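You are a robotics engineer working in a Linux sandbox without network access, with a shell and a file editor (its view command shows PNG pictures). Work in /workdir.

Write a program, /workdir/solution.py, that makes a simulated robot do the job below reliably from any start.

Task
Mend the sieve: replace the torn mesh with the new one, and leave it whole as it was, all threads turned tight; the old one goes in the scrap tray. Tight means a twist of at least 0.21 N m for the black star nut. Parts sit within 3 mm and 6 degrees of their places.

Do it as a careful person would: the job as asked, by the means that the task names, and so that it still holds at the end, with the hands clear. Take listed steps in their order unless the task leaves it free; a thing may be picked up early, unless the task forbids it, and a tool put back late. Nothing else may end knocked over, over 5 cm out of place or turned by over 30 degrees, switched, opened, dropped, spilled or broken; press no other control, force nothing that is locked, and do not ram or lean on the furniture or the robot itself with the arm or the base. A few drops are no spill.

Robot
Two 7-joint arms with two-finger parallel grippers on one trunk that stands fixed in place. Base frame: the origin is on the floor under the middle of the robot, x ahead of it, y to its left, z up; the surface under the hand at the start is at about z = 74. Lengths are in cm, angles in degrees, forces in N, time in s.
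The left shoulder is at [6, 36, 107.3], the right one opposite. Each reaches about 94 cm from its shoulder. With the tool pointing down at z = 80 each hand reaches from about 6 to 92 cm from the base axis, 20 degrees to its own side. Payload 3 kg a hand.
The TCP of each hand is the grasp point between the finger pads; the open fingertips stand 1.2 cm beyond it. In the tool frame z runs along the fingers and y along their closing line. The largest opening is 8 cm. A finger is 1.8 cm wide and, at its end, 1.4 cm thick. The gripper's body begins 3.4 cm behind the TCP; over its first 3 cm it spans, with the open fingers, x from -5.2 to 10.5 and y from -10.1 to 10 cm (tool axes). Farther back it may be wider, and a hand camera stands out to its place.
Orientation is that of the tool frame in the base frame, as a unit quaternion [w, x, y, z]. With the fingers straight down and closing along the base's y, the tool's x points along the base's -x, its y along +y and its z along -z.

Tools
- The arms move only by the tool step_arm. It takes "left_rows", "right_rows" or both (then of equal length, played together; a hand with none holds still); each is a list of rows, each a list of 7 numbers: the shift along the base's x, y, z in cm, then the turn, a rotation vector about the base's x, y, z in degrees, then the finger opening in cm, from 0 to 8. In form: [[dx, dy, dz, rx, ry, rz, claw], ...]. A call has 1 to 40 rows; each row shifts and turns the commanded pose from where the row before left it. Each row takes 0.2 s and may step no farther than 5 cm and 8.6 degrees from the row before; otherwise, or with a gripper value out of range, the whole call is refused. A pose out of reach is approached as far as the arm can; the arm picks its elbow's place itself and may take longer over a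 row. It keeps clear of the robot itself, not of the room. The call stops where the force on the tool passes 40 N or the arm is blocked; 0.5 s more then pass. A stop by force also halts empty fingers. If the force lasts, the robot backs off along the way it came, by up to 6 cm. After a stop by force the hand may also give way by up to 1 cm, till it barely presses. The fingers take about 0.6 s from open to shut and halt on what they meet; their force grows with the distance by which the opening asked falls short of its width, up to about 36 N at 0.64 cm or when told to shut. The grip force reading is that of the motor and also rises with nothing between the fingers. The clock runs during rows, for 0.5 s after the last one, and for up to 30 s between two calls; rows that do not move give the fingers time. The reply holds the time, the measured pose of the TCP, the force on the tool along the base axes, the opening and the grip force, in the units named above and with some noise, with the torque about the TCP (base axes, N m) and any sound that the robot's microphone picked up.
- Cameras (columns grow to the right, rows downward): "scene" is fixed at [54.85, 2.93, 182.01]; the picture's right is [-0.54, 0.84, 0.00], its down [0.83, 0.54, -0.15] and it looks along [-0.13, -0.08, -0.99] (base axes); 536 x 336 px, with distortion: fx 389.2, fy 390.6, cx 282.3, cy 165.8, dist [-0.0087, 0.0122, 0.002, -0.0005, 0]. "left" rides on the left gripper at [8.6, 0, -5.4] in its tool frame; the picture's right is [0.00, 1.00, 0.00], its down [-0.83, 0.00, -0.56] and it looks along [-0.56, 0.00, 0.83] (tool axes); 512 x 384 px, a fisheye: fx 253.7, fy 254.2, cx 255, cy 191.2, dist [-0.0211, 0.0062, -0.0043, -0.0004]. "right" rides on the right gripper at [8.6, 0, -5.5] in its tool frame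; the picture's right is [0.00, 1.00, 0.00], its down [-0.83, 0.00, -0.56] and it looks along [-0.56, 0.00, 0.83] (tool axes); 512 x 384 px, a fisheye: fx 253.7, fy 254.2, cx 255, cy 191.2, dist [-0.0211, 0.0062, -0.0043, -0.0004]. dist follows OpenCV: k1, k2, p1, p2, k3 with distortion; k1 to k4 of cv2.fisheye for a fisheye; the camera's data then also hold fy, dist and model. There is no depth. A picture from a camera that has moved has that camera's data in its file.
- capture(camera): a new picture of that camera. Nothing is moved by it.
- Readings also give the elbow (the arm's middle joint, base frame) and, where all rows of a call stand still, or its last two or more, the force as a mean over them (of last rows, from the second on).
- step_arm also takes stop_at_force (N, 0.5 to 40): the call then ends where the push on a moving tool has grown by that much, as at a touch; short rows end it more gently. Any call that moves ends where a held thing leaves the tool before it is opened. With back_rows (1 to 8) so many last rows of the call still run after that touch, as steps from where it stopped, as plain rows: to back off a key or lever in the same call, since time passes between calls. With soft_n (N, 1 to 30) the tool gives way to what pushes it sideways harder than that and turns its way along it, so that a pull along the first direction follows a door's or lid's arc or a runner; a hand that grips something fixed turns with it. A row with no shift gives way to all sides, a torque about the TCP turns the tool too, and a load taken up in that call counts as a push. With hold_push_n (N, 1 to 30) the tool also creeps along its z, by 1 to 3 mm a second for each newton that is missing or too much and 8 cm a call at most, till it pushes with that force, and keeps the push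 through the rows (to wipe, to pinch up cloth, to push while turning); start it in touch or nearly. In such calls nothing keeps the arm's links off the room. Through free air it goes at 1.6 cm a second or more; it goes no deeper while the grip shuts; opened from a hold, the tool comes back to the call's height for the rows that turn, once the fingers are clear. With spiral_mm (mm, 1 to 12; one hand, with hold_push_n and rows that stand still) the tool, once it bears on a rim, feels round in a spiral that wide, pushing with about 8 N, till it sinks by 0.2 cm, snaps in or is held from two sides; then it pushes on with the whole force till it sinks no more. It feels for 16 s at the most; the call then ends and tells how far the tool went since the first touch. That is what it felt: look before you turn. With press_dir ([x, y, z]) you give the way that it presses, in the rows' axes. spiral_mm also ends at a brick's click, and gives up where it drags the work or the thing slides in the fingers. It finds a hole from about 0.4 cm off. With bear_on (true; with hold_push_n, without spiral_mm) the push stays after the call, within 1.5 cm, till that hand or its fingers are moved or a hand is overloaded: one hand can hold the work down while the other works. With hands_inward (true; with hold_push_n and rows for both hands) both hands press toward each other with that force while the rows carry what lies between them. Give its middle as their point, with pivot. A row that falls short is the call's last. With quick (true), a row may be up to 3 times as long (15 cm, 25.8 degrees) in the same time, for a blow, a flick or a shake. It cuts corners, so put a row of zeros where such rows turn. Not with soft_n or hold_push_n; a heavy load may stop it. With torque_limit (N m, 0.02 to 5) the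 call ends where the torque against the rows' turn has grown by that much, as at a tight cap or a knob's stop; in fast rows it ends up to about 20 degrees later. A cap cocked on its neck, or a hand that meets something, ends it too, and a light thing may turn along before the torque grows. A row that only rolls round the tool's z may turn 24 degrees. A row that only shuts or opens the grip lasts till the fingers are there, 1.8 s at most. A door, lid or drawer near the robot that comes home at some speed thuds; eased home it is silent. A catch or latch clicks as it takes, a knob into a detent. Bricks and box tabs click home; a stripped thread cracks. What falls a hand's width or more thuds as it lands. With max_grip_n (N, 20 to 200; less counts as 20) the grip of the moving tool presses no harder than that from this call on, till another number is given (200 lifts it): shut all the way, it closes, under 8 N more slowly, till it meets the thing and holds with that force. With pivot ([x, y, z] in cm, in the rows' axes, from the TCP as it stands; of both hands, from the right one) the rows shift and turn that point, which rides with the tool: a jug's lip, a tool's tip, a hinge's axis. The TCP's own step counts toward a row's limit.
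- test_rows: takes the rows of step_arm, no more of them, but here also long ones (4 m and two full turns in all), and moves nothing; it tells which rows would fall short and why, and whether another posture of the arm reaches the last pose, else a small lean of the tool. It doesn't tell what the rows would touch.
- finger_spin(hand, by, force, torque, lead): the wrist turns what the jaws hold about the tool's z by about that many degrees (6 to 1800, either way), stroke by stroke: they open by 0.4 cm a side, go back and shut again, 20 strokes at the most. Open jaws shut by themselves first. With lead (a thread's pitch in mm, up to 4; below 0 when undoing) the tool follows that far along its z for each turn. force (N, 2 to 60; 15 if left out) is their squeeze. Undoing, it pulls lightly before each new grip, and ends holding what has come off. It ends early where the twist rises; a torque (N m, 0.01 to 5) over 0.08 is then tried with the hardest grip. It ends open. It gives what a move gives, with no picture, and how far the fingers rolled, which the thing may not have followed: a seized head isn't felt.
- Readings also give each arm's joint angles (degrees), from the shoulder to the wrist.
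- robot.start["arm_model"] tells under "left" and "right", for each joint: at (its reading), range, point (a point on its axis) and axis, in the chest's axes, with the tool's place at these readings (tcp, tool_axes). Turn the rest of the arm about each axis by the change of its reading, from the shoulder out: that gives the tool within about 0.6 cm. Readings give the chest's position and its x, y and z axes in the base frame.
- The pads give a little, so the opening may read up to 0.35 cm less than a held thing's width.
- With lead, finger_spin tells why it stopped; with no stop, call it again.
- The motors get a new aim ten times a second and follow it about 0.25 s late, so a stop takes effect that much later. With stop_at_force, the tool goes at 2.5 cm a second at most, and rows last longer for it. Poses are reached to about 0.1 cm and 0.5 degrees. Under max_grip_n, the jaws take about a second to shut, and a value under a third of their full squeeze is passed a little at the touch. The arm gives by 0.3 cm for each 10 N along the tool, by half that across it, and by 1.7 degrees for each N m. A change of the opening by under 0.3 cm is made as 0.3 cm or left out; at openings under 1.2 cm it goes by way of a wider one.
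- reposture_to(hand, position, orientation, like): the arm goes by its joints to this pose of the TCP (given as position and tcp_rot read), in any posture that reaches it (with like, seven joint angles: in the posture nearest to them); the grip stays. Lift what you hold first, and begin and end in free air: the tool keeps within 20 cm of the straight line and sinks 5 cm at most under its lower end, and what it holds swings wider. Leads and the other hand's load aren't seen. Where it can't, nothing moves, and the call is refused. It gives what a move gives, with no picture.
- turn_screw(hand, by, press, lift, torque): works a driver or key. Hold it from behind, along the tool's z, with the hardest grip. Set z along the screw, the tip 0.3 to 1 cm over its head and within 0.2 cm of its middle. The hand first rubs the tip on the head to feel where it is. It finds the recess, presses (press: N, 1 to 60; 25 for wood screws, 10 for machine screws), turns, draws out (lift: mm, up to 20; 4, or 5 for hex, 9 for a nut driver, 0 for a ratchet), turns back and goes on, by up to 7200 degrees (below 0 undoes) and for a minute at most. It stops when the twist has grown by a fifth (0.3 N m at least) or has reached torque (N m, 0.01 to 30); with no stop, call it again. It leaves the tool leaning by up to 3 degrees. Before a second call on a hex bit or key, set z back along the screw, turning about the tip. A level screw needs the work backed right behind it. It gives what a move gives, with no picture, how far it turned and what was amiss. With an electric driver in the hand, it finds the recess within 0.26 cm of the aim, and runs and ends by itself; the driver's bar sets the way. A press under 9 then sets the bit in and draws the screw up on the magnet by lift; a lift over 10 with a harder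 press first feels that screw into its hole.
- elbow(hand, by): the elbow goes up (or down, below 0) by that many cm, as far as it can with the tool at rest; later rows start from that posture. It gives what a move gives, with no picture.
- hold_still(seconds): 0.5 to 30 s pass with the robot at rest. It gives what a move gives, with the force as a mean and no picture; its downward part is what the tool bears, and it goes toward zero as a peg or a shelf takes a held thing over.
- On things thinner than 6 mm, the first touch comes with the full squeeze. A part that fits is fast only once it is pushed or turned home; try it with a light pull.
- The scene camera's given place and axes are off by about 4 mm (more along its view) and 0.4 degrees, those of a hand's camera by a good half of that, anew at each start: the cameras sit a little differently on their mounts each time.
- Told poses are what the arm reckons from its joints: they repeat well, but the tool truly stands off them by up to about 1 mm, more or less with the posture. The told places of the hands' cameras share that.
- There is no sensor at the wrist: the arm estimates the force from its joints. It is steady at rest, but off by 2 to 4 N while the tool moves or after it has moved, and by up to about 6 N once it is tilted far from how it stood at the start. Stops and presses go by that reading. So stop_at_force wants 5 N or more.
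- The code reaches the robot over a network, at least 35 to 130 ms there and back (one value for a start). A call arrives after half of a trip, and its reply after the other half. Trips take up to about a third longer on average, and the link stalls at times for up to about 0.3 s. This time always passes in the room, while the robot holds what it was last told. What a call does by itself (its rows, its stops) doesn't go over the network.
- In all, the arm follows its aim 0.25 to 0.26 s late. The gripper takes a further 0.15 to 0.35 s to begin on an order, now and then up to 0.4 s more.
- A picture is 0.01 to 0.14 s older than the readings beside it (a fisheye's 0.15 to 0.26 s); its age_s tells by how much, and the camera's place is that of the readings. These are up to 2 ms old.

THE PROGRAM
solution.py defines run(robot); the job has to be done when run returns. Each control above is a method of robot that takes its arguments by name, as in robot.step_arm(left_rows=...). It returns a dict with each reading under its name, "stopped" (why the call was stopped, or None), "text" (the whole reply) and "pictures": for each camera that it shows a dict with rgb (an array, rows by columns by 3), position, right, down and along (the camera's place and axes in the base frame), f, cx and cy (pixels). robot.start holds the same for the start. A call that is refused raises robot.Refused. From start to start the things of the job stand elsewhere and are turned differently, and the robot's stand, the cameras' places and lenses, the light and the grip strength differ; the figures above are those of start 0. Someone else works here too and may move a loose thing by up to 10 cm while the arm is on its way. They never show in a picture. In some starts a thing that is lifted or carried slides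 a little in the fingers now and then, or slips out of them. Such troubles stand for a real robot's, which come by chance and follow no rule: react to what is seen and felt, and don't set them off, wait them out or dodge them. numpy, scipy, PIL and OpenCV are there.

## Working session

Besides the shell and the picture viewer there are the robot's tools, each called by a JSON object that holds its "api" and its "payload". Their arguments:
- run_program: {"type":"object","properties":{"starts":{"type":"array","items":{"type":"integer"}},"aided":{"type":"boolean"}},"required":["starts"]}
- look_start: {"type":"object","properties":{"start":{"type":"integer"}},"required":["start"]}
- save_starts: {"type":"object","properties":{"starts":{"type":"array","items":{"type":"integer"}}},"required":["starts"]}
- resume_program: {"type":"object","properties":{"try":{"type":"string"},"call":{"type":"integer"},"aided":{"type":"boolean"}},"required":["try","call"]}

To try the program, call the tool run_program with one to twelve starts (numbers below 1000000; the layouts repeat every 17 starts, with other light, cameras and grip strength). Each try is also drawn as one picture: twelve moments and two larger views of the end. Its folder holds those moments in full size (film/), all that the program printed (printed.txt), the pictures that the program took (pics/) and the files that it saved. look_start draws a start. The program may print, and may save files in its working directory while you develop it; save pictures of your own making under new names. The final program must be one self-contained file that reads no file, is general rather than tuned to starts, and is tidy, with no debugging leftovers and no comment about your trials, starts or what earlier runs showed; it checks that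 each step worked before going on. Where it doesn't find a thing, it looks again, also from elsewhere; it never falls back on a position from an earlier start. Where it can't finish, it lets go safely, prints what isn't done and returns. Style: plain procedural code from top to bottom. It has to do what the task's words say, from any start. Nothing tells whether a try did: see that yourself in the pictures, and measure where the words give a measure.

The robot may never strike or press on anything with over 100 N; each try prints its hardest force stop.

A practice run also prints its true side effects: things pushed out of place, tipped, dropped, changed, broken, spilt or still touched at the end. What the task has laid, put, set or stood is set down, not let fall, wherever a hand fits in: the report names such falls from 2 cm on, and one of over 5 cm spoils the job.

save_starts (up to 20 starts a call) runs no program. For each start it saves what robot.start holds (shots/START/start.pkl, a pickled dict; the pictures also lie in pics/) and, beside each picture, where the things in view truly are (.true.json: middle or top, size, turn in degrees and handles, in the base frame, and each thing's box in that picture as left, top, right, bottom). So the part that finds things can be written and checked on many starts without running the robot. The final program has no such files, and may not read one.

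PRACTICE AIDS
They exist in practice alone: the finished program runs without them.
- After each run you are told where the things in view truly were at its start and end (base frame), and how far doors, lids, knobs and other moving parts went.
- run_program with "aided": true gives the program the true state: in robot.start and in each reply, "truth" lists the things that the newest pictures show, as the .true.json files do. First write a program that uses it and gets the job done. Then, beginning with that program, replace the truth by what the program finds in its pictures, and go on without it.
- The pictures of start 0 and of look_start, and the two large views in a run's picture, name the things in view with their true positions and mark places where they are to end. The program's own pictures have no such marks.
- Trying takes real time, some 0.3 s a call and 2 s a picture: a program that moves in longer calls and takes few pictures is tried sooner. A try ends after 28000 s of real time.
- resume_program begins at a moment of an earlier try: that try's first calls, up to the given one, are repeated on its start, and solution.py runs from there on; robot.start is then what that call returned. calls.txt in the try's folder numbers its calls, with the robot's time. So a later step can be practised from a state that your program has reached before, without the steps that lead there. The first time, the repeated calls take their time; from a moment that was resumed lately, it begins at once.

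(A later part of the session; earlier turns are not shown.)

View /workdir/view/a.png

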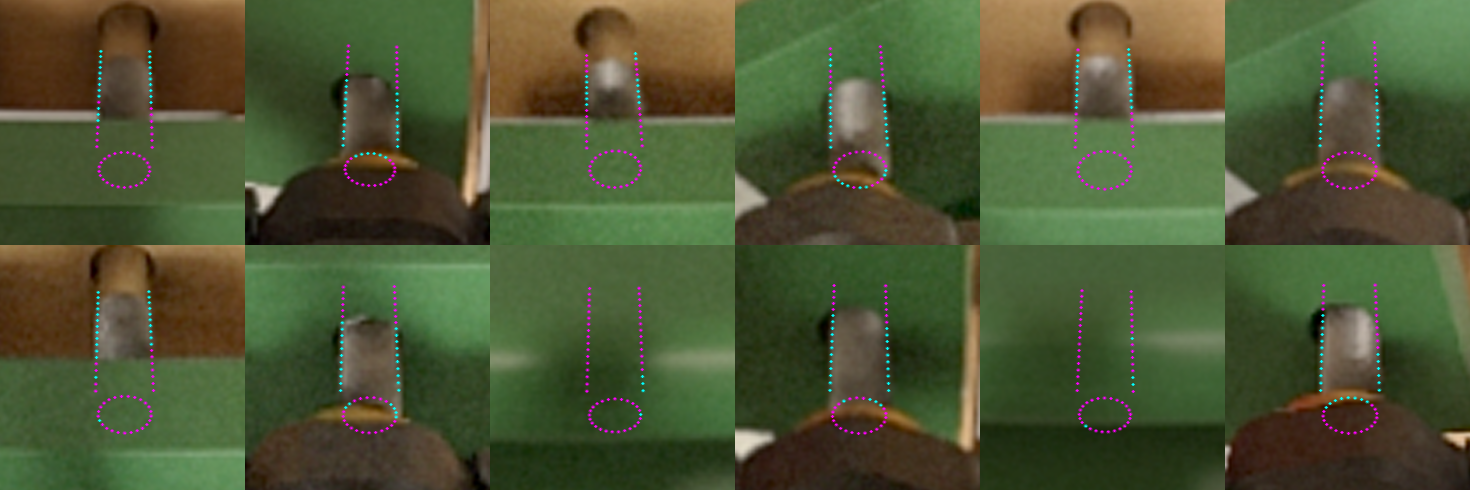

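```bash
cd /workdir && cat mk.sh && wc -l dev/src/*.py && cat dev/src/a_model.py dev/src/b_vision.py
```

```text
#!/bin/sh
cd /workdir
if [ "$1" = final ]; then cat dev/src/[a-y]_*.py > solution.py; else cat dev/src/[a-z]_*.py $1 > solution.py; fi
python -m py_compile solution.py && wc -l solution.py
  250 dev/src/a_model.py
  215 dev/src/b_vision.py
  197 dev/src/c_arms.py
  216 dev/src/d_world.py
  127 dev/src/e_plan.py
  443 dev/src/f_job.py
   65 dev/src/z_debug.py
 1513 total
"""Mend the sieve: take it apart, swap the torn mesh for the new one and put it together again.

Poses are 4 x 4 matrices, in cm. A thing's pose stands at its foot, with x along its long side. A hand's pose
stands at its TCP, with z up the wrist, y along the closing line and x away from the camera.
"""
import math
import time
from itertools import islice

import cv2
import numpy as np
from scipy.optimize import least_squares
from scipy.spatial.transform import Rotation

TABLE = 74.0
STUD = 10.1             # a stud's distance from the middle of the sieve
STUD_TOP = 9.2
PITCH = 0.125           # of the studs' thread
THREAD = 2160           # degrees from the thread's beginning to a seated nut
RIDE = 0.7              # a free nut rests this much over its seat
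SAFE = 88.0             # at this height of the TCP the empty fingers clear everything
REACH = 78.5            # from the shoulder, with the fingers pointing down
UPPER_ARM, FOREARM, HAND = 32.66, 39.28, 20.7
SIDE = {'left': 1, 'right': -1}
X, Y, Z = np.eye(3)
inv = np.linalg.inv


class Mishap(Exception):
    """A step went wrong in a way that allows another attempt."""


class GiveUp(Exception):
    """The job cannot be finished."""


# ---------------------------------------------------------------- poses

def pose(x=0.0, y=0.0, z=0.0, yaw=0.0):
    c, s = math.cos(math.radians(yaw)), math.sin(math.radians(yaw))
    return np.array([[c, -s, 0, x], [s, c, 0, y], [0, 0, 1, z], [0, 0, 0, 1.0]])


def nudged(T, step):
    """T, shifted by step[:3] and turned by the rotation vector step[3:] (degrees) in its own axes."""
    D = np.eye(4)
    D[:3, :3] = cv2.Rodrigues(np.radians(np.asarray(step[3:], float)))[0]
    D[:3, 3] = step[:3]
    return T @ D


def gap(A, B):
    """The step that nudges A onto B."""
    D = inv(A) @ B
    return np.r_[D[:3, 3], Rotation.from_matrix(D[:3, :3]).as_rotvec(degrees=True)]


def carry(T, points):
    return np.asarray(points, float) @ T[:3, :3].T + T[:3, 3]


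def raised(T, height):
    return pose(z=height) @ T


def yaw_of(T):
    return math.degrees(math.atan2(T[1, 0] - T[0, 1], T[0, 0] + T[1, 1]))


def tilt_of(T):
    return math.degrees(math.acos(min(1.0, max(-1.0, T[2, 2]))))


def apart(A, B):
    return float(np.linalg.norm(A[:2, 3] - B[:2, 3]))


def wrap(angle):
    return (angle + 180) % 360 - 180


# ---------------------------------------------------------------- shapes
# A shape holds points along its edges and boxes for its bulk. A row of its edges is: point, direction,
# the normals of the two faces that meet there, and the radius by which the edge is rounded.

def edge(a, b, n1, n2, step, radius=0.0):
    a, b = np.array(a, float), np.array(b, float)
    length = np.linalg.norm(b - a)
    count = max(1, int(length / step))
    return [[*(a + (b - a) * (i + 0.5) / count), *((b - a) / length), *n1, *n2, radius] for i in range(count)]


def prism(corners, z0, z1, step, parts='top foot sides', hole=False):
    corners = np.array(corners, float)
    sides = np.roll(corners, -1, 0) - corners
    normals = np.c_[sides[:, 1], -sides[:, 0], 0 * sides[:, 0]] / np.linalg.norm(sides, axis=1)[:, None]
    normals *= -1 if hole else 1
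    rows = []
    for i, (p, q) in enumerate(zip(corners, corners + sides)):
        if 'top' in parts:
            rows += edge([*p, z1], [*q, z1], Z, normals[i], step)
        if 'foot' in parts:
            rows += edge([*p, z0], [*q, z0], -Z, normals[i], step)
        if 'sides' in parts:
            rows += edge([*p, z0], [*p, z1], normals[i - 1], normals[i], step, 1e-4 * (len(corners) > 4))
    return rows


def rect(x0, x1, y0, y1):
    return [(x0, y0), (x1, y0), (x1, y1), (x0, y1)]


def ring(x, radius, count, lobe=0.0):
    angles = np.arange(count) * 2 * np.pi / count
    radii = radius - lobe * np.cos(6 * angles)
    return np.c_[x + radii * np.cos(angles), radii * np.sin(angles)]


def rounded_box(box, radius, step):
    lo, hi = np.array(box[::2]) + radius, np.array(box[1::2]) - radius
    rows = []
    for k in np.flatnonzero(hi - lo > 0.05):
        i, j = (k + 1) % 3, (k + 2) % 3
        for si, sj in ((-1, -1), (-1, 1), (1, -1), (1, 1)):
            a = lo.copy()
            a[i], a[j] = (hi if si > 0 else lo)[i], (hi if sj > 0 else lo)[j]
            rows += edge(a, a + (hi - lo) * np.eye(3)[k], si * np.eye(3)[i], sj * np.eye(3)[j], step, radius)
    return rows


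def walls(x, y, xi, yi, z0, z1):
    return [(-x, -xi, -y, y, z0, z1), (xi, x, -y, y, z0, z1), (-x, x, -y, -yi, z0, z1), (-x, x, yi, y, z0, z1)]


def lattice(xs, ys, z):
    return np.array([(x, y, z) for x in xs for y in ys], float)


def shape(rows, boxes, **more):
    boxes = np.array(boxes, float).reshape(-1, 3, 2)
    return dict(rows=np.array(rows), lo=boxes[:, :, 0] + 0.04, hi=boxes[:, :, 1] - 0.04, **more)


# A colour is the middle and the spread of: brightness, red less green, green less blue, all against the table.
WOOD = ((1.0, 0.2, 0.28), (0.6, 0.25, 0.15))
GREEN = ((0.7, -0.42, 0.36), (0.7, 0.28, 0.35))
BLACK = ((0.25, 0.0, 0.03), (0.35, 0.25, 0.3))
RED = ((0.7, 1.1, 0.08), (0.6, 0.55, 0.3))
GAUZE = ((0.7, 0.3, 0.08), (0.8, 0.9, 0.4))


def stud_shape(x=0.0, step=0.13):
    rows = rounded_box((x - 0.39, x + 0.39, -0.39, 0.39, 6.1, STUD_TOP), 0.39, step)
    rows += prism(ring(x, 0.35, round(3.2 / step)), 0, STUD_TOP, 1, 'top')
    return rows, [(x - 0.4, x + 0.4, -0.4, 0.4, 0, STUD_TOP)]


def base_shape():
    rows = prism(rect(-12, 12, -8, 8), 0, 3.5, 0.41) + prism(rect(-8.2, 8.2, -6.1, 6.1), 0, 3.5, 0.47, 'top', True)
    boxes = walls(12, 8, 8.2, 6.1, 0, 3.5)
    for s in (-1, 1):
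        stud_rows, stud_boxes = stud_shape(s * STUD, 0.27)
        rows += stud_rows + edge((-7.7, s * 5.4, 2), (7.7, s * 5.4, 2), Z, -s * Y, 0.47)
        boxes += stud_boxes
    return shape(rows, boxes, top=3.5, period=180, colour=WOOD, face=lattice(range(-11, 12, 2), (-7, 7), 3.5))


def clamp_shape():
    rows = prism(rect(-12, 12, -8, 8), 0, 2.4, 0.41) + prism(rect(-8.2, 8.2, -5.4, 5.4), 0, 2.4, 0.47, 'top', True)
    boxes = walls(12, 8, 8.2, 6.1, 0, 2.4) + walls(12, 8, 8.2, 5.4, 1.5, 2.4)[2:]
    for s in (-1, 1):
        rows += prism(ring(s * STUD, 0.5, 16), 0, 2.4, 1, 'top', True)
        for q in (-1, 1):
            rib = (*sorted((s * 8.6, s * 11.7)), *sorted((q * 2.6, q * 3.1)), 2.4, 2.9)
            rows += prism(rect(*rib[:4]), 2.4, 2.9, 0.37, 'top')
            boxes.append(rib)
    return shape(rows, boxes, top=2.4, period=180, colour=WOOD, face=lattice(range(-11, 12, 2), (-6.7, 6.7), 2.4))


def mesh_shape():
    rows = prism(rect(-8.05, 8.05, -5.95, 5.95), 0, 3, 0.43)
    rows += prism(rect(-7.77, 7.77, -5.67, 5.67), 0.1, 3, 0.43, 'top foot', True)
    boxes = walls(8.05, 5.95, 7.77, 5.67, 0, 3) + [(-8, 8, -5.9, 5.9, -0.1, 0)]
    return shape(rows, boxes, top=3.0, period=180, colour=GAUZE, face=lattice(range(-6, 7, 3), (-4, 0, 4), 0.2))


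def tray_shape():
    rows = prism(rect(-11.9, 11.9, -9.4, 9.4), 0, 3.5, 0.43, 'top foot')
    return shape(rows, walls(11.9, 9.4, 11.6, 9.1, 0, 3.5), top=3.5, period=180, colour=RED,
                 face=lattice(range(-10, 11, 4), (-7.5, 0, 7.5), 0.4))


def handle_shape():
    plate, bar = (-1.6, 3.4, -2.5, 2.5, 0, 1.4), (3.4, 4.8, -2.5, 2.5, 0, 2.8)
    rows = prism(rect(*plate[:4]), 0, 1.4, 0.21) + rounded_box(bar, 0.42, 0.21)
    rows += prism(ring(0, 0.5, 16), 0, 1.4, 1, 'top', True)
    face = lattice((-1.1, 0, 1.2, 2.5, 4.1), (-2, -1, 1, 2), 1.4)
    face[-4:, 2] = 2.8
    return shape(rows, [plate, bar], top=1.4, period=360, colour=GREEN, face=face)


def nut_shape():
    rows = prism(ring(0, 1.446, 36, 0.06), 0.63, 1.6, 0.3, 'foot sides')
    rows += prism(ring(0, 1.316, 36, 0.06), 0, 1.6, 0.3, 'top') + prism(ring(0, 0.42, 16), 0, 1.6, 1, 'top', True)
    boxes = [(-x, x, -y, y, 0.63, 1.6) for x, y in ((0.95, 0.95), (1.25, 0.5), (0.5, 1.25))]
    return shape(rows, boxes, top=1.6, period=60, colour=BLACK, face=np.c_[ring(0, 1.0, 12), np.full(12, 1.6)])


def gripper_shape(width):
    """The fingers, which widen toward the top, and as the last box the gripper's body."""
    boxes = [(-1.1, 1.1, *sorted((s * (width / 2 + inner), s * (width / 2 + outer))), low, high) for s in (-1, 1)
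             for inner, outer, low, high in ((-0.1, 1.5, -1.3, 1.2), (0.3, 2.1, 1.0, 2.0), (0.6, 2.8, 1.5, 4.0))]
    return shape([], boxes + [(-10.5, 5.2, -10.1, 10.1, 3.4, 12)])


def joined(parts):
    """One shape of several (shape, pose) that stand square; it is searched for by the last one's top."""
    rows, lo, hi = [], [], []
    for part, T in parts:
        r = part['rows']
        rows.append(np.c_[carry(T, r[:, :3]), (r[:, 3:12].reshape(-1, 3) @ T[:3, :3].T).reshape(-1, 9), r[:, 12]])
        a, b = carry(T, part['lo']), carry(T, part['hi'])
        lo.append(np.minimum(a, b))
        hi.append(np.maximum(a, b))
    return dict(part, rows=np.vstack(rows), lo=np.vstack(lo), hi=np.vstack(hi), top=part['top'] + T[2, 3],
                face=carry(T, part['face']))


SHAPES = dict(base=base_shape(), clamp=clamp_shape(), mesh=mesh_shape(), tray=tray_shape(), handle=handle_shape(),
              nut=nut_shape(), stud=shape(*stud_shape()))
KIND = {'base frame': 'base', 'scrap tray': 'tray', 'torn mesh': 'mesh', 'new mesh': 'mesh', 'clamp frame': 'clamp',
        'first handle': 'handle', 'second handle': 'handle', 'first nut': 'nut', 'second nut': 'nut'}
SEATS = {'torn mesh': pose(z=2.0), 'new mesh': pose(z=2.0), 'clamp frame': pose(z=3.5),
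         'first handle': pose(STUD, 0, 5.9), 'second handle': pose(-STUD, 0, 5.9, 180),
         'first nut': pose(STUD, 0, 7.3), 'second nut': pose(-STUD, 0, 7.3, 180)}
BASE, TRAY = 'base frame', 'scrap tray'
NUTS, HANDLES = ('first nut', 'second nut'), ('first handle', 'second handle')
UNDER = dict(zip(NUTS, HANDLES))
LEANING = nudged(pose(1.9), [0, 0, 0, 0, 8, 0]) @ pose(-1.9)    # a loose handle tips over the clamp frame's edge

# How each kind is gripped: the hand's poses on it, the opening to come with, and the widths that show it is held.
GRIPS = dict(
    nut=([pose(z=1.55, yaw=a) for a in range(0, 360, 30)], 4.0, (2.5, 3.1)),
    handle=([pose(0.3, 0, 1.9, a) for a in (0, 180)], 6.0, (4.6, 5.2)),
    clamp=([pose(0, y, 2.6, a) for y in (-6.7, 6.7) for a in (0, 180)], 3.7, (2.25, 2.8)),
    mesh=([pose(0, y, 3.0, a) @ pose(1.0) for y in (-5.8, 5.8) for a in (0, 180)], 1.8, (0.08, 0.6)))
# How far over its resting place each kind first meets the sieve.
ENTRY = dict(nut=STUD_TOP - 7.3 - RIDE, handle=STUD_TOP - 5.9, clamp=STUD_TOP - 3.5, mesh=1.5)


# ---------------------------------------------------------------- pictures

def make_view(picture, cast=None):
    """A picture, its camera and its gradients; cast is the table's colour in this camera."""
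    T = np.eye(4)
    T[:3, :3] = Rotation.from_matrix(np.c_[picture['right'], picture['down'], picture['along']]).as_matrix()
    T[:3, 3] = picture['position']
    rgb = np.asarray(picture['rgb'], np.float32)
    pixels = rgb[::4, ::4].reshape(-1, 3) + 1
    pixels = pixels[pixels.min(1) >= np.percentile(pixels.min(1), 45)]
    vivid = 1 - pixels.min(1) / pixels.max(1)
    grey = np.median(pixels[vivid <= np.percentile(vivid, 60)], 0)
    if cast is not None:
        grey = cast * grey.mean() / cast.mean()
    r, g, b = cv2.split(rgb)
    mix = cv2.GaussianBlur(cv2.merge([(r + g + b) / 3, 0.8 * (r - g), 0.8 * (g - b)]), (0, 0), 0.6)
    r, g, b = cv2.split(cv2.GaussianBlur(rgb, (0, 0), 1.0) / grey.astype(np.float32))
    light = (r + g + b) / 3
    return dict(T=T, f=np.array([picture['f'], picture['fy']]), c=np.array([picture['cx'], picture['cy']]),
                k=np.array(picture['dist']), fisheye=picture['model'] == 'fisheye', grey=grey, mix=mix,
                tint=cv2.merge([light, (r - g) / (light + 0.05), (g - b) / (light + 0.05)]),
                gx=cv2.Sobel(mix, -1, 1, 0, scale=1 / 8), gy=cv2.Sobel(mix, -1, 0, 1, scale=1 / 8),
                light=cv2.GaussianBlur(mix[..., 0], (0, 0), 2.0), blockers=[], side=None)


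def project(view, points):
    c = (points - view['T'][:3, 3]) @ view['T'][:3, :3]
    k = view['k']
    if view['fisheye']:
        r = np.hypot(c[..., 0], c[..., 1]) + 1e-9
        angle = np.minimum(np.arctan2(r, c[..., 2]), 1.5)
        s = angle * angle
        xy = c[..., :2] * (angle * (1 + s * (k[0] + s * (k[1] + s * (k[2] + s * k[3])))) / r)[..., None]
    else:
        x, y = c[..., 0] / c[..., 2], c[..., 1] / c[..., 2]
        s = x * x + y * y
        g = 1 + s * (k[0] + s * (k[1] + s * k[4]))
        xy = np.stack([x * g + 2 * k[2] * x * y + k[3] * (s + 2 * x * x),
                       y * g + 2 * k[3] * x * y + k[2] * (s + 2 * y * y)], -1)
    return xy * view['f'] + view['c']


def in_picture(view, uv, margin=4):
    """Inside the picture and, for a hand's camera, inside the lens's circle and clear of the gripper's body."""
    h, w = view['light'].shape
    ok = (uv[..., 0] > margin) & (uv[..., 0] < w - 1 - margin) & (uv[..., 1] > margin) & (uv[..., 1] < h - 1 - margin)
    if view['fisheye']:
        du, dv = uv[..., 0] - view['c'][0], uv[..., 1] - view['c'][1]
        ok &= (np.hypot(du, dv) < 262 - margin) & (dv < 165 - 0.00088 * du * du)
    return ok


def hidden(view, points, others):
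    """Which points lie behind the fingers or behind one of the others, given as (shape, pose)."""
    out = np.zeros(len(points), bool)
    for part, T in [*others, *view['blockers']]:
        eye = carry(inv(T), view['T'][:3, 3])
        ray = carry(inv(T), points) - eye
        ray = np.where(abs(ray) < 1e-9, 1e-9, ray)[:, None]
        a, b = (part['lo'] - eye) / ray, (part['hi'] - eye) / ray
        near, far = np.minimum(a, b).max(2), np.maximum(a, b).min(2)
        out |= ((near < far) & (near < 1) & (near > 0)).any(1)
    return out


def sample(image, uv):
    at = uv.astype(np.float32).reshape(len(uv), -1, 2)
    out = cv2.remap(image, at, None, cv2.INTER_LINEAR, borderMode=cv2.BORDER_REPLICATE)
    return out.reshape(uv.shape[:-1] + image.shape[2:])


def likeness(view, uv, colour):
    """From 0 to 1: how well the picture matches a colour at these pixels."""
    return np.exp(-0.5 * (((sample(view['tint'], uv) - colour[0]) / colour[1]) ** 2).sum(-1))


def outline(view, part, T, others):
    """The edge points that the camera sees of a shape at T, and their directions, in the shape's axes."""
    rows = part['rows']
    points, along, n1, n2, radius = rows[:, :3], rows[:, 3:6], rows[:, 6:9], rows[:, 9:12], rows[:, 12:]
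    ray = carry(inv(T), view['T'][:3, 3]) - points
    ray /= np.linalg.norm(ray, axis=1)[:, None]
    a, b = (ray * n1).sum(1), (ray * n2).sum(1)
    keep = np.where(radius[:, 0] > 0, a * b < 0, np.maximum(a, b) > 0.02) & (abs((ray * along).sum(1)) < 0.96)
    out = np.cross(along, ray)
    out *= (np.sign((out * (n1 + n2)).sum(1)) / (np.linalg.norm(out, axis=1) + 1e-9))[:, None]
    points = points + radius * out
    keep = np.flatnonzero(keep & in_picture(view, project(view, carry(T, points))))
    keep = keep[~hidden(view, carry(T, (points + 0.3 * radius * out)[keep]), [(part, T), *others])]
    return points[keep], along[keep]


def profiles(view, T, points, along, reach):
    """For each edge point: its pixel, the edge's normal, and the strengths and offsets of edges along that normal."""
    uv = project(view, carry(T, points))
    ahead = project(view, carry(T, points + 0.02 * along)) - uv
    ahead /= np.linalg.norm(ahead, axis=1)[:, None] + 1e-9
    normal = np.c_[-ahead[:, 1], ahead[:, 0]]
    steps = np.arange(-reach - 1, reach + 1.01, 0.5)
    at = uv[:, None, None] + steps[:, None, None] * normal[:, None, None]
    at = at + np.array([-1.5, 0, 1.5])[:, None] * ahead[:, None, None]
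    gx, gy = sample(view['gx'], at).mean(2), sample(view['gy'], at).mean(2)
    across = np.linalg.norm(gx * normal[:, None, :1] + gy * normal[:, None, 1:], axis=2)
    askew = np.linalg.norm(gx * ahead[:, None, :1] + gy * ahead[:, None, 1:], axis=2)
    grain = 1.0 + 0.012 * sample(view['light'], at[:, :, 1])
    before, middle, after = across[:, :-4], across[:, 2:-2], across[:, 4:]
    strength = np.clip((across - askew) / grain - 0.7, 0, None)[:, 2:-2]
    strength = strength / (strength + 1.0) * ((middle >= across[:, 1:-3]) & (middle > across[:, 3:-1]))
    peak = 0.5 * (before - after) / np.minimum(before - 2 * middle + after, -1e-6)
    return uv, normal, strength, steps[2:-2] + np.clip(peak, -0.5, 0.5)


def slopes(view, T, points, uv, normal):
    """How many pixels each edge point moves along its normal for a unit of each of the six nudges."""
    moved = [project(view, carry(nudged(T, 0.01 * unit), points)) for unit in np.eye(6)]
    return ((np.array(moved) - uv) * normal).sum(2).T / 0.01


def guesses(view, part, T, spread, others):
    """The three poses near T that lay most of the outline on edges, by a random search that narrows down."""
    points, along = outline(view, part, T, others)
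    if len(points) < 10:
        return []
    every = max(1, len(points) // 130)
    points, along = points[::every], along[::every]
    J = (slopes(view, T, points, *profiles(view, T, points, along, 0)[:2]) * spread).T
    reach = int(np.clip(2.5 * np.percentile(np.linalg.norm(J, axis=0), 90), 4, 45))
    strength = profiles(view, T, points, along, reach)[2].astype(np.float32)
    values, axes = np.linalg.eigh(J @ J.T / len(points))
    random = np.random.default_rng(0)
    tries = np.r_[np.zeros((1, 6)), 1.2 * random.normal(size=(3000, 6))]
    for blur in (2.5, 1.8, 1.3, 0.9):
        soft = strength.copy()
        for k in range(1, int(5 * blur)):
            fall = math.exp(-0.125 * (k / blur) ** 2)
            soft[:, k:] = np.maximum(soft[:, k:], fall * strength[:, :-k])
            soft[:, :-k] = np.maximum(soft[:, :-k], fall * strength[:, k:])
        soft = np.pad(soft, ((0, 0), (1, 1)))
        column = np.clip(np.rint(2 * (tries @ J + reach) + 1), 0, soft.shape[1] - 1).astype(int)
        score = soft[np.arange(len(points)), column].mean(1) - 0.002 * (tries ** 2).sum(1)
        best = []
        for step in tries[np.argsort(-score)[:400]]:
            if len(best) < 12 and (not best or (((step - np.array(best)) @ J) ** 2).mean(1).min() > 0.64 * blur ** 2):
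                best.append(step)
        jitter = random.normal(size=(len(best), 120, 6)) * np.minimum(0.6, 0.45 * blur / np.sqrt(abs(values) + 1e-9))
        jitter[:, 0] = 0
        tries = (np.array(best)[:, None] + jitter @ axes.T).reshape(-1, 6)
    return [nudged(T, step * spread) for step in best[:3]]


def fit(view, part, T, expected, spread, others):
    """Draws the outline at T onto the nearest edges. Returns the pose and the share of the outline that fits."""
    for reach in (3, 2, 2):
        points, along = outline(view, part, T, others)
        if len(points) < 20:
            return T, 0.0
        uv, normal, strength, offset = profiles(view, T, points, along, reach)
        nearest = np.arange(len(uv)), (strength * np.exp(-0.5 * (offset / (0.8 * reach)) ** 2)).argmax(1)
        strength, offset = strength[nearest], offset[nearest]
        J, strayed, step = slopes(view, T, points, uv, normal), gap(expected, T), np.zeros(6)
        for _ in range(4):
            miss = J @ step - offset
            weight = strength / (1 + (2 * miss / reach) ** 2) ** 2 / 4
            step -= np.linalg.solve(J.T @ (J * weight[:, None]) + np.diag(spread ** -2.0),
                                    J.T @ (weight * miss) + (strayed + step) / spread ** 2)
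        T = nudged(T, step)
    return T, float(np.mean(np.minimum(1, 1.5 * strength) * np.exp(-0.5 * ((J @ step - offset) / 0.8) ** 2)))


def locate(view, part, expected, spread, others=()):
    """The pose of a shape that stands within about spread of where it is expected, and a score from 0 to 1."""
    spread = np.array(spread, float)
    fits = [fit(view, part, T, expected, spread, others) for T in guesses(view, part, expected, spread, others)]
    return max(fits, key=lambda found: found[1], default=(expected, 0.0))


def colour_share(view, part, T, others):
    """From 0 to 1: whether the top of a shape at T has its colour."""
    face = carry(T, part['face'])
    uv = project(view, face)
    uv = uv[in_picture(view, uv) & ~hidden(view, face, [(part, T), *others])]
    return min(1.0, float(likeness(view, uv, part['colour']).mean()) / 0.3) if len(uv) >= 3 else 0.5


def candidates(view, part, ground, radius):
    """Rough poses, with scores, for a shape that stands on the plane of the pose ground, within radius of it."""
    rows = part['rows']
    rows = rows[(abs(rows[:, 2] - part['top']) < 0.1) & (rows[:, 8] > 0.9)]
    size = np.hypot(*part['face'][:, :2].T).max() + 3
    cell, turn = (0.2, 15) if size < 8 else (0.35, 5)
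    steps, half = np.arange(-radius - size, radius + size, cell), int(size / cell) + 2
    plane = np.stack([*np.meshgrid(steps, steps), np.full((len(steps),) * 2, part['top'])], -1)
    uv = project(view, carry(ground, plane))
    seen = in_picture(view, uv)
    pixels = cell * view['f'][0] / np.linalg.norm(carry(ground, part['top'] * Z) - view['T'][:3, 3])
    flat = sample(cv2.GaussianBlur(view['mix'], (0, 0), max(0.3, 0.35 * pixels)), uv)
    gx, gy = cv2.Sobel(flat, -1, 1, 0, scale=1 / 8), cv2.Sobel(flat, -1, 0, 1, scale=1 / 8)
    weight = seen / ((gx * gx + gy * gy).sum(2) + (1.5 + 0.02 * flat[..., 0]) ** 2)
    maps = (gx * gx - gy * gy).sum(2) * weight, 2 * (gx * gy).sum(2) * weight, seen * likeness(view, uv, part['colour'])
    maps = [cv2.GaussianBlur(m.astype(np.float32), (0, 0), 0.8) for m in maps]
    yaws, scores = range(0, part['period'], turn), []
    for yaw in yaws:
        R = pose(yaw=yaw)[:2, :2]
        nx, ny = R @ rows[:, 9:11].T
        scores.append(0)
        for image, points, value in zip(maps, (rows, rows, part['face']), (nx * nx - ny * ny, 2 * nx * ny, 0.4)):
            kernel = np.zeros((2 * half + 1,) * 2, np.float32)
            column, row = np.rint(points[:, :2] @ R.T / cell).astype(int).T + half
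            np.add.at(kernel, (row, column), value / len(points))
            scores[-1] = scores[-1] + cv2.filter2D(image, -1, kernel, borderType=cv2.BORDER_CONSTANT)
    best, which = np.max(scores, 0), np.argmax(scores, 0)
    peaks = np.argwhere((best >= cv2.dilate(best, np.ones((9, 9)))) & (best > 0.25))
    return [(best[i, j], ground @ pose(*plane[i, j, :2], 0, yaws[which[i, j]])) for i, j in peaks]
```

```bash
cd /workdir && cat dev/src/c_arms.py dev/src/d_world.py
```

```text
# ---------------------------------------------------------------- the arms

link = {}       # the robot and its last reply
arms = {}       # for each hand: the pose it is at, the pose and opening it was told, and its camera's mount
things = {}     # name -> pose, in the axes of what carries the thing
carrier = {}    # name -> the base frame, a hand, or None for the room
lost = set()    # things that have to be searched for
tight = set()   # nuts that are tight
turned = {}     # nut -> degrees that it has been turned since it was tight or was put on


def take_reply(reply):
    link['reply'] = reply
    for side, arm in arms.items():
        w, x, y, z = reply[side + '_tcp_rot']
        arm['at'] = np.eye(4)
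        arm['at'][:3, :3] = Rotation.from_quat([x, y, z, w]).as_matrix() @ np.diag([-1, 1, -1])
        arm['at'][:3, 3] = reply[side + '_position']


def reading(side, name):
    return link['reply'][f'{side}_{name}']


def shoulder(side):
    return pose(6, 36 * SIDE[side])


def bearing(side, T):
    x, y = T[:2, 3] - shoulder(side)[:2, 3]
    return math.degrees(math.atan2(y, x))


def wrist(side, T):
    """The wrist's angle from the middle of its range; it can go 150 degrees either way."""
    return wrap(yaw_of(T) - bearing(side, T) + 45 * SIDE[side])


def with_wrist(side, T, angle):
    """The upright hand pose at the place of T with this wrist angle."""
    return pose(*T[:3, 3], bearing(side, T) - 45 * SIDE[side] + angle)


def spin_between(side, A, B):
    return bearing(side, B) + wrist(side, B) - bearing(side, A) - wrist(side, A)


def rows_to(side, T, step=4.5):
    """Rows along the straight line to T, which turn the way round that the wrist allows."""
    arm = arms[side]
    shift, spin = T[:3, 3] - arm['aim'][:3, 3], spin_between(side, arm['aim'], T)
    lean = Rotation.from_matrix((pose(yaw=-spin) @ T)[:3, :3] @ arm['aim'][:3, :3].T).as_rotvec(degrees=True)
    count = math.ceil(max(1, np.linalg.norm(shift) / step, (abs(spin) + np.linalg.norm(lean)) / 8.3))
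    turns = [Rotation.from_rotvec(spin * share * Z, degrees=True) * Rotation.from_rotvec(lean * share, degrees=True)
             for share in np.linspace(0, 1, count + 1)]
    arm['aim'] = T
    return [[*shift / count, *(b * a.inv()).as_rotvec(degrees=True), arm['opening']] for a, b in zip(turns, turns[1:])]


def roll_rows(side, angle, shift=(0, 0, 0)):
    """Rows that roll the upright hand round its own axis."""
    arm, count = arms[side], max(1, math.ceil(abs(angle) / 23.5))
    arm['aim'] = pose(*shift) @ arm['aim'] @ pose(yaw=angle)
    return [[*np.divide(shift, count), 0, 0, angle / count, arm['opening']]] * count


def finger_rows(side, opening):
    arms[side]['opening'] = opening
    return [[0, 0, 0, 0, 0, 0, opening]]


def load_of(side):
    return next((name for name in things if carrier[name] == side), None)


def play(side, rows, **options):
    """Runs rows. Returns whether they were stopped, which is a mishap unless the options ask for a stop."""
    stopped = None
    while rows and not stopped:
        take_reply(link['robot'].step_arm(**{side + '_rows': np.array(rows[:40], float).tolist()}, **options))
        rows, stopped = rows[40:], link['reply']['stopped']
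    arm, name = arms[side], load_of(side)
    short = np.linalg.norm(arm['at'][:3, 3] - arm['aim'][:3, 3]) > 0.8
    arm['aim'] = (arm['at'] if stopped or short else arm['aim']).copy()
    arm['aim'][:3, 3] = np.clip(arm['aim'][:3, 3], arm['at'][:3, 3] - 0.1, arm['at'][:3, 3] + 0.1)
    if name and reading(side, 'gripper_width') < GRIPS[KIND[name]][2][0]:
        T = where(name)
        things[name], carrier[name] = pose(*T[:2, 3], TABLE, yaw_of(T)), None
        lost.add(name)
        raise Mishap(f'the {name} slipped out of the fingers')
    if (stopped or short) and not options:
        raise Mishap(stopped or f'the {side} hand fell short')
    return bool(stopped)


def move(side, T, step=4.5, **options):
    return play(side, rows_to(side, T, step), **options)


def trimmed(side, T):
    """T, with an allowance for how far the arm stands off what it was told."""
    return T @ inv(arms[side]['at']) @ arms[side]['aim']


def lower(side, T):
    """Goes down to T till something is felt. Returns the height that is left."""
    left = math.inf
    for _ in range(4):
        touched = move(side, T, 0.5, stop_at_force=7)
        before, left = left, arms[side]['at'][2, 3] - T[2, 3]
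        if not touched or left < 0.3 or before - left < 0.2:
            break
    return left


def wiggle(side, depth, radius):
    """Goes down by depth in a narrow helix, twisting a little, so that a part finds its way in."""
    top, rows = arms[side]['aim'], []
    for share in np.linspace(0, 1, 33)[1:]:
        angle, r = 8 * math.pi * share, radius * min(1, 6 * share, 6 * (1 - share))
        shift = pose(r * math.cos(angle), r * math.sin(angle), -depth * share)
        rows += rows_to(side, shift @ top @ pose(yaw=4 * r * math.sin(0.75 * angle)))
    play(side, rows, stop_at_force=14)


def clear_height(side):
    """The height of the TCP at which the hand, with what it holds, clears the sieve."""
    name = load_of(side)
    if not name:
        return SAFE
    lowest = carry(where(name), SHAPES[KIND[name]]['rows'][:, :3])[:, 2].min()
    return TABLE + STUD_TOP + 1.3 + arms[side]['at'][2, 3] - lowest


def rise(side, more=0.0):
    """Goes straight up till the hand, with what it holds, clears the sieve."""
    height = clear_height(side) + more - arms[side]['aim'][2, 3]
    if height > 0.1:
        move(side, raised(arms[side]['aim'], height), 1.5 if load_of(side) else 3)


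def posture(side, T):
    """The joint angles that bring the upright hand to T with the elbow on top."""
    out, up = apart(shoulder(side), T) - 8.8, T[2, 3] + HAND - 107.3
    a, b, c = UPPER_ARM, FOREARM, math.hypot(out, up)
    cosines = np.array([(a * a + c * c - b * b) / (2 * a * c), (a * a + b * b - c * c) / (2 * a * b)])
    at_shoulder, at_elbow = np.degrees(np.arccos(np.clip(cosines, -1, 1)))
    lift, bend = 75.4 - math.degrees(math.atan2(up, out)) - at_shoulder, 206.7 - at_elbow
    return [-SIDE[side] * bearing(side, T), lift, 0, bend, 0, 180 - lift - bend, SIDE[side] * wrist(side, T) - 45]


def swing(side, T):
    """Goes to T, or over it, by the joints. This brings the elbow back on top, but the hand may sink by 5 cm."""
    rise(side, 5)
    T = raised(T, max(0.0, clear_height(side) + 5 - T[2, 3]))
    x, y, z, w = Rotation.from_matrix(T[:3, :3] @ np.diag([-1, 1, -1])).as_quat()
    try:
        take_reply(link['robot'].reposture_to(hand=side, position=T[:3, 3].tolist(), orientation=[w, x, y, z],
                                              like=posture(side, T)))
        arms[side]['aim'] = arms[side]['at']
    except link['robot'].Refused:
        pass
    move(side, T)


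def crooked(side):
    """Whether long rolls of the wrist have dragged the elbow aside."""
    return abs(reading(side, 'joint angles')[2]) > 50


def resting(side):
    return pose(31, 32 * SIDE[side], 120)


def at_rest(side):
    return np.linalg.norm(arms[side]['aim'][:3, 3] - resting(side)[:3, 3]) < 1


def rest(side):
    if not at_rest(side):
        swing(side, resting(side))


def travel(side, T, opening=None):
    """Up, across and down to T, with the other arm out of the way."""
    rest('right' if side == 'left' else 'left')
    rise(side)
    if opening is not None:
        arms[side]['opening'] = opening
    step = 3 if load_of(side) else 4.5
    if not (at_rest(side) or crooked(side)):
        move(side, raised(T, max(0.0, clear_height(side) - T[2, 3])), step)
    if at_rest(side) or crooked(side):
        swing(side, T)
    move(side, T, step)


# ---------------------------------------------------------------- where things are

GOOD = 0.48     # the least score of a thing that is really there
SURE = 0.64     # under this score, a match may be only a part of the thing
LEANS = [lean for angle in (-30, -15, 15, 30) for lean in ((angle, 0), (0, angle))]     # of a part that has fallen


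def frame_of(name):
    parent = carrier[name]
    return arms[parent]['at'] if parent in SIDE else where(parent) if parent else np.eye(4)


def where(name):
    return frame_of(name) @ things[name]


def hand_over(name, parent):
    """From now on the thing goes with parent."""
    T = where(name)
    carrier[name] = parent
    things[name] = inv(frame_of(name)) @ T


def others(*names):
    return [(SHAPES[KIND[name]], where(name)) for name in things if name not in names and name not in lost]


def model_of(name):
    """A thing's shape, and the others that may hide it. The base frame is seen with the parts that sit fast on it."""
    if name != BASE:
        return SHAPES[KIND[name]], others(name)
    names = [part for part in (*(UNDER[nut] for nut in sorted(tight)), 'clamp frame') if carrier[part] == BASE]
    parts = [(SHAPES[KIND[part]], things[part]) for part in names]
    if 'clamp frame' in names:
        return joined([(SHAPES['base'], pose()), *parts]), others(BASE, *names)
    return SHAPES['base'], others(BASE)


def view_of(camera, picture):
    if camera == 'scene':
        return make_view(picture)
    arm = arms[camera]
    view = make_view(picture, arm['cast'])
    arm['at'] = view['T'] @ inv(arm['told mount'])
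    view.update(side=camera, T=arm['at'] @ arm['mount'],
                blockers=[(gripper_shape(reading(camera, 'gripper_width')), arm['at'])])
    return view


def look(camera):
    time.sleep(0.4)     # a picture is older than its reading, so the arm has to stand still first
    return view_of(camera, link['robot'].capture(camera=camera)['pictures'][camera])


def spread_of(name, shift, height=0.05, tilt=0.05):
    """How far a thing may be off: shift sideways, with a turn to match its size, and in height and tilt."""
    turn = 20 if KIND[name] == 'nut' else shift * (15 if KIND[name] == 'handle' else 6)
    return [shift, shift, height, tilt, tilt, min(turn, 20)]


def see(view, name, *spread):
    """Corrects a thing's pose from a picture. Returns whether the thing is there, and does not fit better nearby."""
    T = where(name)
    if name in (BASE, TRAY):
        T = pose(*T[:2, 3], TABLE, yaw_of(T))
    part, hiders = model_of(name)
    T, score = locate(view, part, T, spread_of(name, *spread), hiders)
    if KIND[name] == 'nut' and carrier[name] == BASE:
        score += 0.12       # its own shadow hides a part of its outline
    if GOOD <= score < SURE and carrier[name] is None:
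        rival, better = search(view, name, T, 12)
        if better > score + 0.12 and apart(rival, T) > 0.5:
            return False
    if score >= GOOD:
        things[name] = inv(frame_of(name)) @ T
    return score >= GOOD


def must_see(view, name, *spread):
    if not see(view, name, *spread):
        lost.add(name)
        raise Mishap(f'the {name} is not where it was')


def see_load(view, name):
    """Corrects the pose of a held thing, which may have slid or turned in the fingers. Returns the score."""
    hand, (part, hiders) = arms[carrier[name]]['at'], model_of(name)
    pivot = pose(*inv(things[name])[:3, 3])
    part, held = joined([(part, inv(pivot))]), where(name) @ pivot
    near, far = [0.12, 0.08, 0.08, 0.7, 0.7, 0.7], [0.5, 0.15, 0.5, 3, 7, 2]
    if KIND[name] == 'nut':
        near, far = [0.12, 0.12, 0.08, 0.7, 0.7, 20], [0.4, 0.4, 0.4, 5, 5, 20]
    T, score = fit(view, part, held, held, np.array(near), hiders)
    for spread in (near, far):
        slid, better = locate(view, part, held, spread, hiders)
        if better > score + 0.05:
            T, score = slid, better
    if score < GOOD - 0.05:
        raise Mishap(f'the {name} cannot be made out in the fingers')
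    things[name] = inv(hand) @ T @ inv(pivot)
    return score


def see_stud(view, name):
    """Corrects the sieve's place by the stud that a part goes on, as the clamp frame has some play."""
    expected = where(BASE) @ pose(*SEATS[name][:2, 3])
    T, score = locate(view, SHAPES['stud'], expected, [0.12, 0.12, 0.02, 0.02, 0.02, 0.02], others(BASE))
    if score >= GOOD:
        things[BASE] = pose(*(T - expected)[:2, 3]) @ things[BASE]


def within(points, lo, hi):
    return ((points[:, None] > lo) & (points[:, None] < hi)).all(2).any(1)


def possible(name, T):
    """Whether a part at T stays out of the table and out of the other things."""
    points = carry(T, SHAPES[KIND[name]]['rows'][:, :3])
    inside = sum(within(carry(inv(P), points), part['lo'] + 0.5, part['hi'] - 0.5).sum() for part, P in others(name))
    return points[:, 2].min() > TABLE - 1.0 and inside < 0.02 * len(points)


def search(view, name, near, radius, leans=((0, 0),)):
    """The likeliest pose in a picture of a thing that may be anywhere within radius of a pose, and its score."""
    part, hiders = model_of(name)
    flat = name in (BASE, TRAY)
    levels = (0.0,) if flat else (0.6, 2.2, 3.8) if KIND[name] == 'mesh' else (0.4, 2.2, 3.8, 6.0, 8.0)
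    grounds = [nudged(pose(*near[:2, 3], TABLE + level, yaw_of(near)), [0, 0, 0, *lean, 0])
               for level in levels for lean in leans]
    found = [c for ground in grounds for c in candidates(view, part, ground, radius)]
    twins = [where(other) for other in things if other != name and KIND[other] == KIND[name] and other not in lost]
    found = [T for _, T in sorted(found, key=lambda c: -c[0])
             if all(apart(T, twin) > 1.7 * part['hi'][:, 1].max() for twin in twins)]
    spread = spread_of(name, 0.5, *((0.3, 0.4) if flat else (0.7, 5)))
    hiders = [] if name == BASE else hiders
    fits = [locate(view, part, T, spread, hiders) for T in found[:4 if flat else 8 + 2 * len(leans)]]
    fits = [(T, score * colour_share(view, part, T, hiders)) for T, score in fits if flat or possible(name, T)]
    return max(fits, key=lambda found: found[1], default=(None, 0.0))


def viewpoint(side, T, angle, height):
    """A pose within reach from which the hand's camera looks at T, with this wrist angle."""
    view = with_wrist(side, pose(*T[:2, 3], height), angle) @ pose(-2.5)
    out = view[:3, 3] - shoulder(side)[:3, 3]
    view[:2, 3] -= out[:2] * max(0.0, 1 - (REACH - 5) / np.linalg.norm(out[:2]))
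    view[0, 3], view[1, 3] = max(view[0, 3], 35), np.clip(view[1, 3], -30, 55)
    return view


def nearest_hand(T):
    busy = [side for side in SIDE if load_of(side)]
    return busy[0] if busy else 'left' if apart(shoulder('left'), T) < REACH + 5 else 'right'


def find(name):
    """Searches for a thing round its last place, from more and more sides, and checks each find from close by."""
    last = where(name)
    side = nearest_hand(last)
    ready(side)
    start = float(np.clip(wrist(side, arms[side]['aim']), -130, 130))
    places = [(0, 0, start, 93), (0, 0, wrap(start + 150) * 0.7, 97), None]
    places += [(x, y, angle, 102) for x, y, angle in ((-12, 0, -120), (0, 20, 0), (12, 0, 120), (0, -20, 0))]
    for place in places:
        if place:
            travel(side, viewpoint(side, pose(*place[:2]) @ last, *place[2:]))
            view = look(side)
        else:
            rest(side)
            view = look('scene')
        T, score = search(view, name, last, 16 if place is places[0] else 35)
        if score < SURE + 0.1 and name not in (BASE, TRAY):
            T, score = max((T, score), search(view, name, last, 8, LEANS), key=lambda found: found[1])
        if score < GOOD:
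            continue
        if SHAPES[KIND[name]]['period'] == 180 and abs(wrap(yaw_of(T) - yaw_of(last))) > 90:
            T = T @ pose(yaw=180)
        things[name], carrier[name] = T, None
        angle = wrist(side, arms[side]['aim'])
        height = SAFE + (0 if KIND[name] in ('nut', 'handle') else 4)
        travel(side, viewpoint(side, T, angle - math.copysign(60, angle), height))
        if see(look(side), name, 0.7, *((0.05, 0.05) if name in (BASE, TRAY) else (0.6, 4))):
            lost.discard(name)
            return
    raise GiveUp(f'the {name} cannot be found')


def calibrate(side):
    """Works out where the camera really sits on the hand, from views of the sieve all round. Returns the views."""
    arm, views, seen = arms[side], [], []
    for angle in (115, 0, -115):
        travel(side, viewpoint(side, where(BASE), angle * SIDE[side], 96), 8.0)
        views.append(look(side))
        must_see(views[-1], BASE, 0.8, 0.5, 0.6)
        seen.append((arm['at'], inv(views[-1]['T']) @ where(BASE)))
    start = where(BASE)

    def misses(x):
        base = pose(x[6], x[7], TABLE, x[8])
        gaps = [gap(base, hand @ nudged(arm['told mount'], x[:6]) @ T) for hand, T in seen]
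        return np.r_[(np.array(gaps) / [0.04, 0.04, 0.04, 0.3, 0.3, 0.1]).ravel(), x[:6] / 0.3]

    result = least_squares(misses, np.r_[np.zeros(6), start[:2, 3], yaw_of(start)])
    if abs(result.fun).max() > 5:
        raise Mishap('the views of the sieve disagree')
    arm.update(mount=nudged(arm['told mount'], result.x[:6]), ready=True)
    things[BASE] = pose(*result.x[6:8], TABLE, result.x[8])
    for view, (hand, _) in zip(views, seen):
        view['T'] = hand @ arm['mount']
    return views


def ready(side):
    if not arms[side]['ready'] and BASE not in lost:
        calibrate(side)
```

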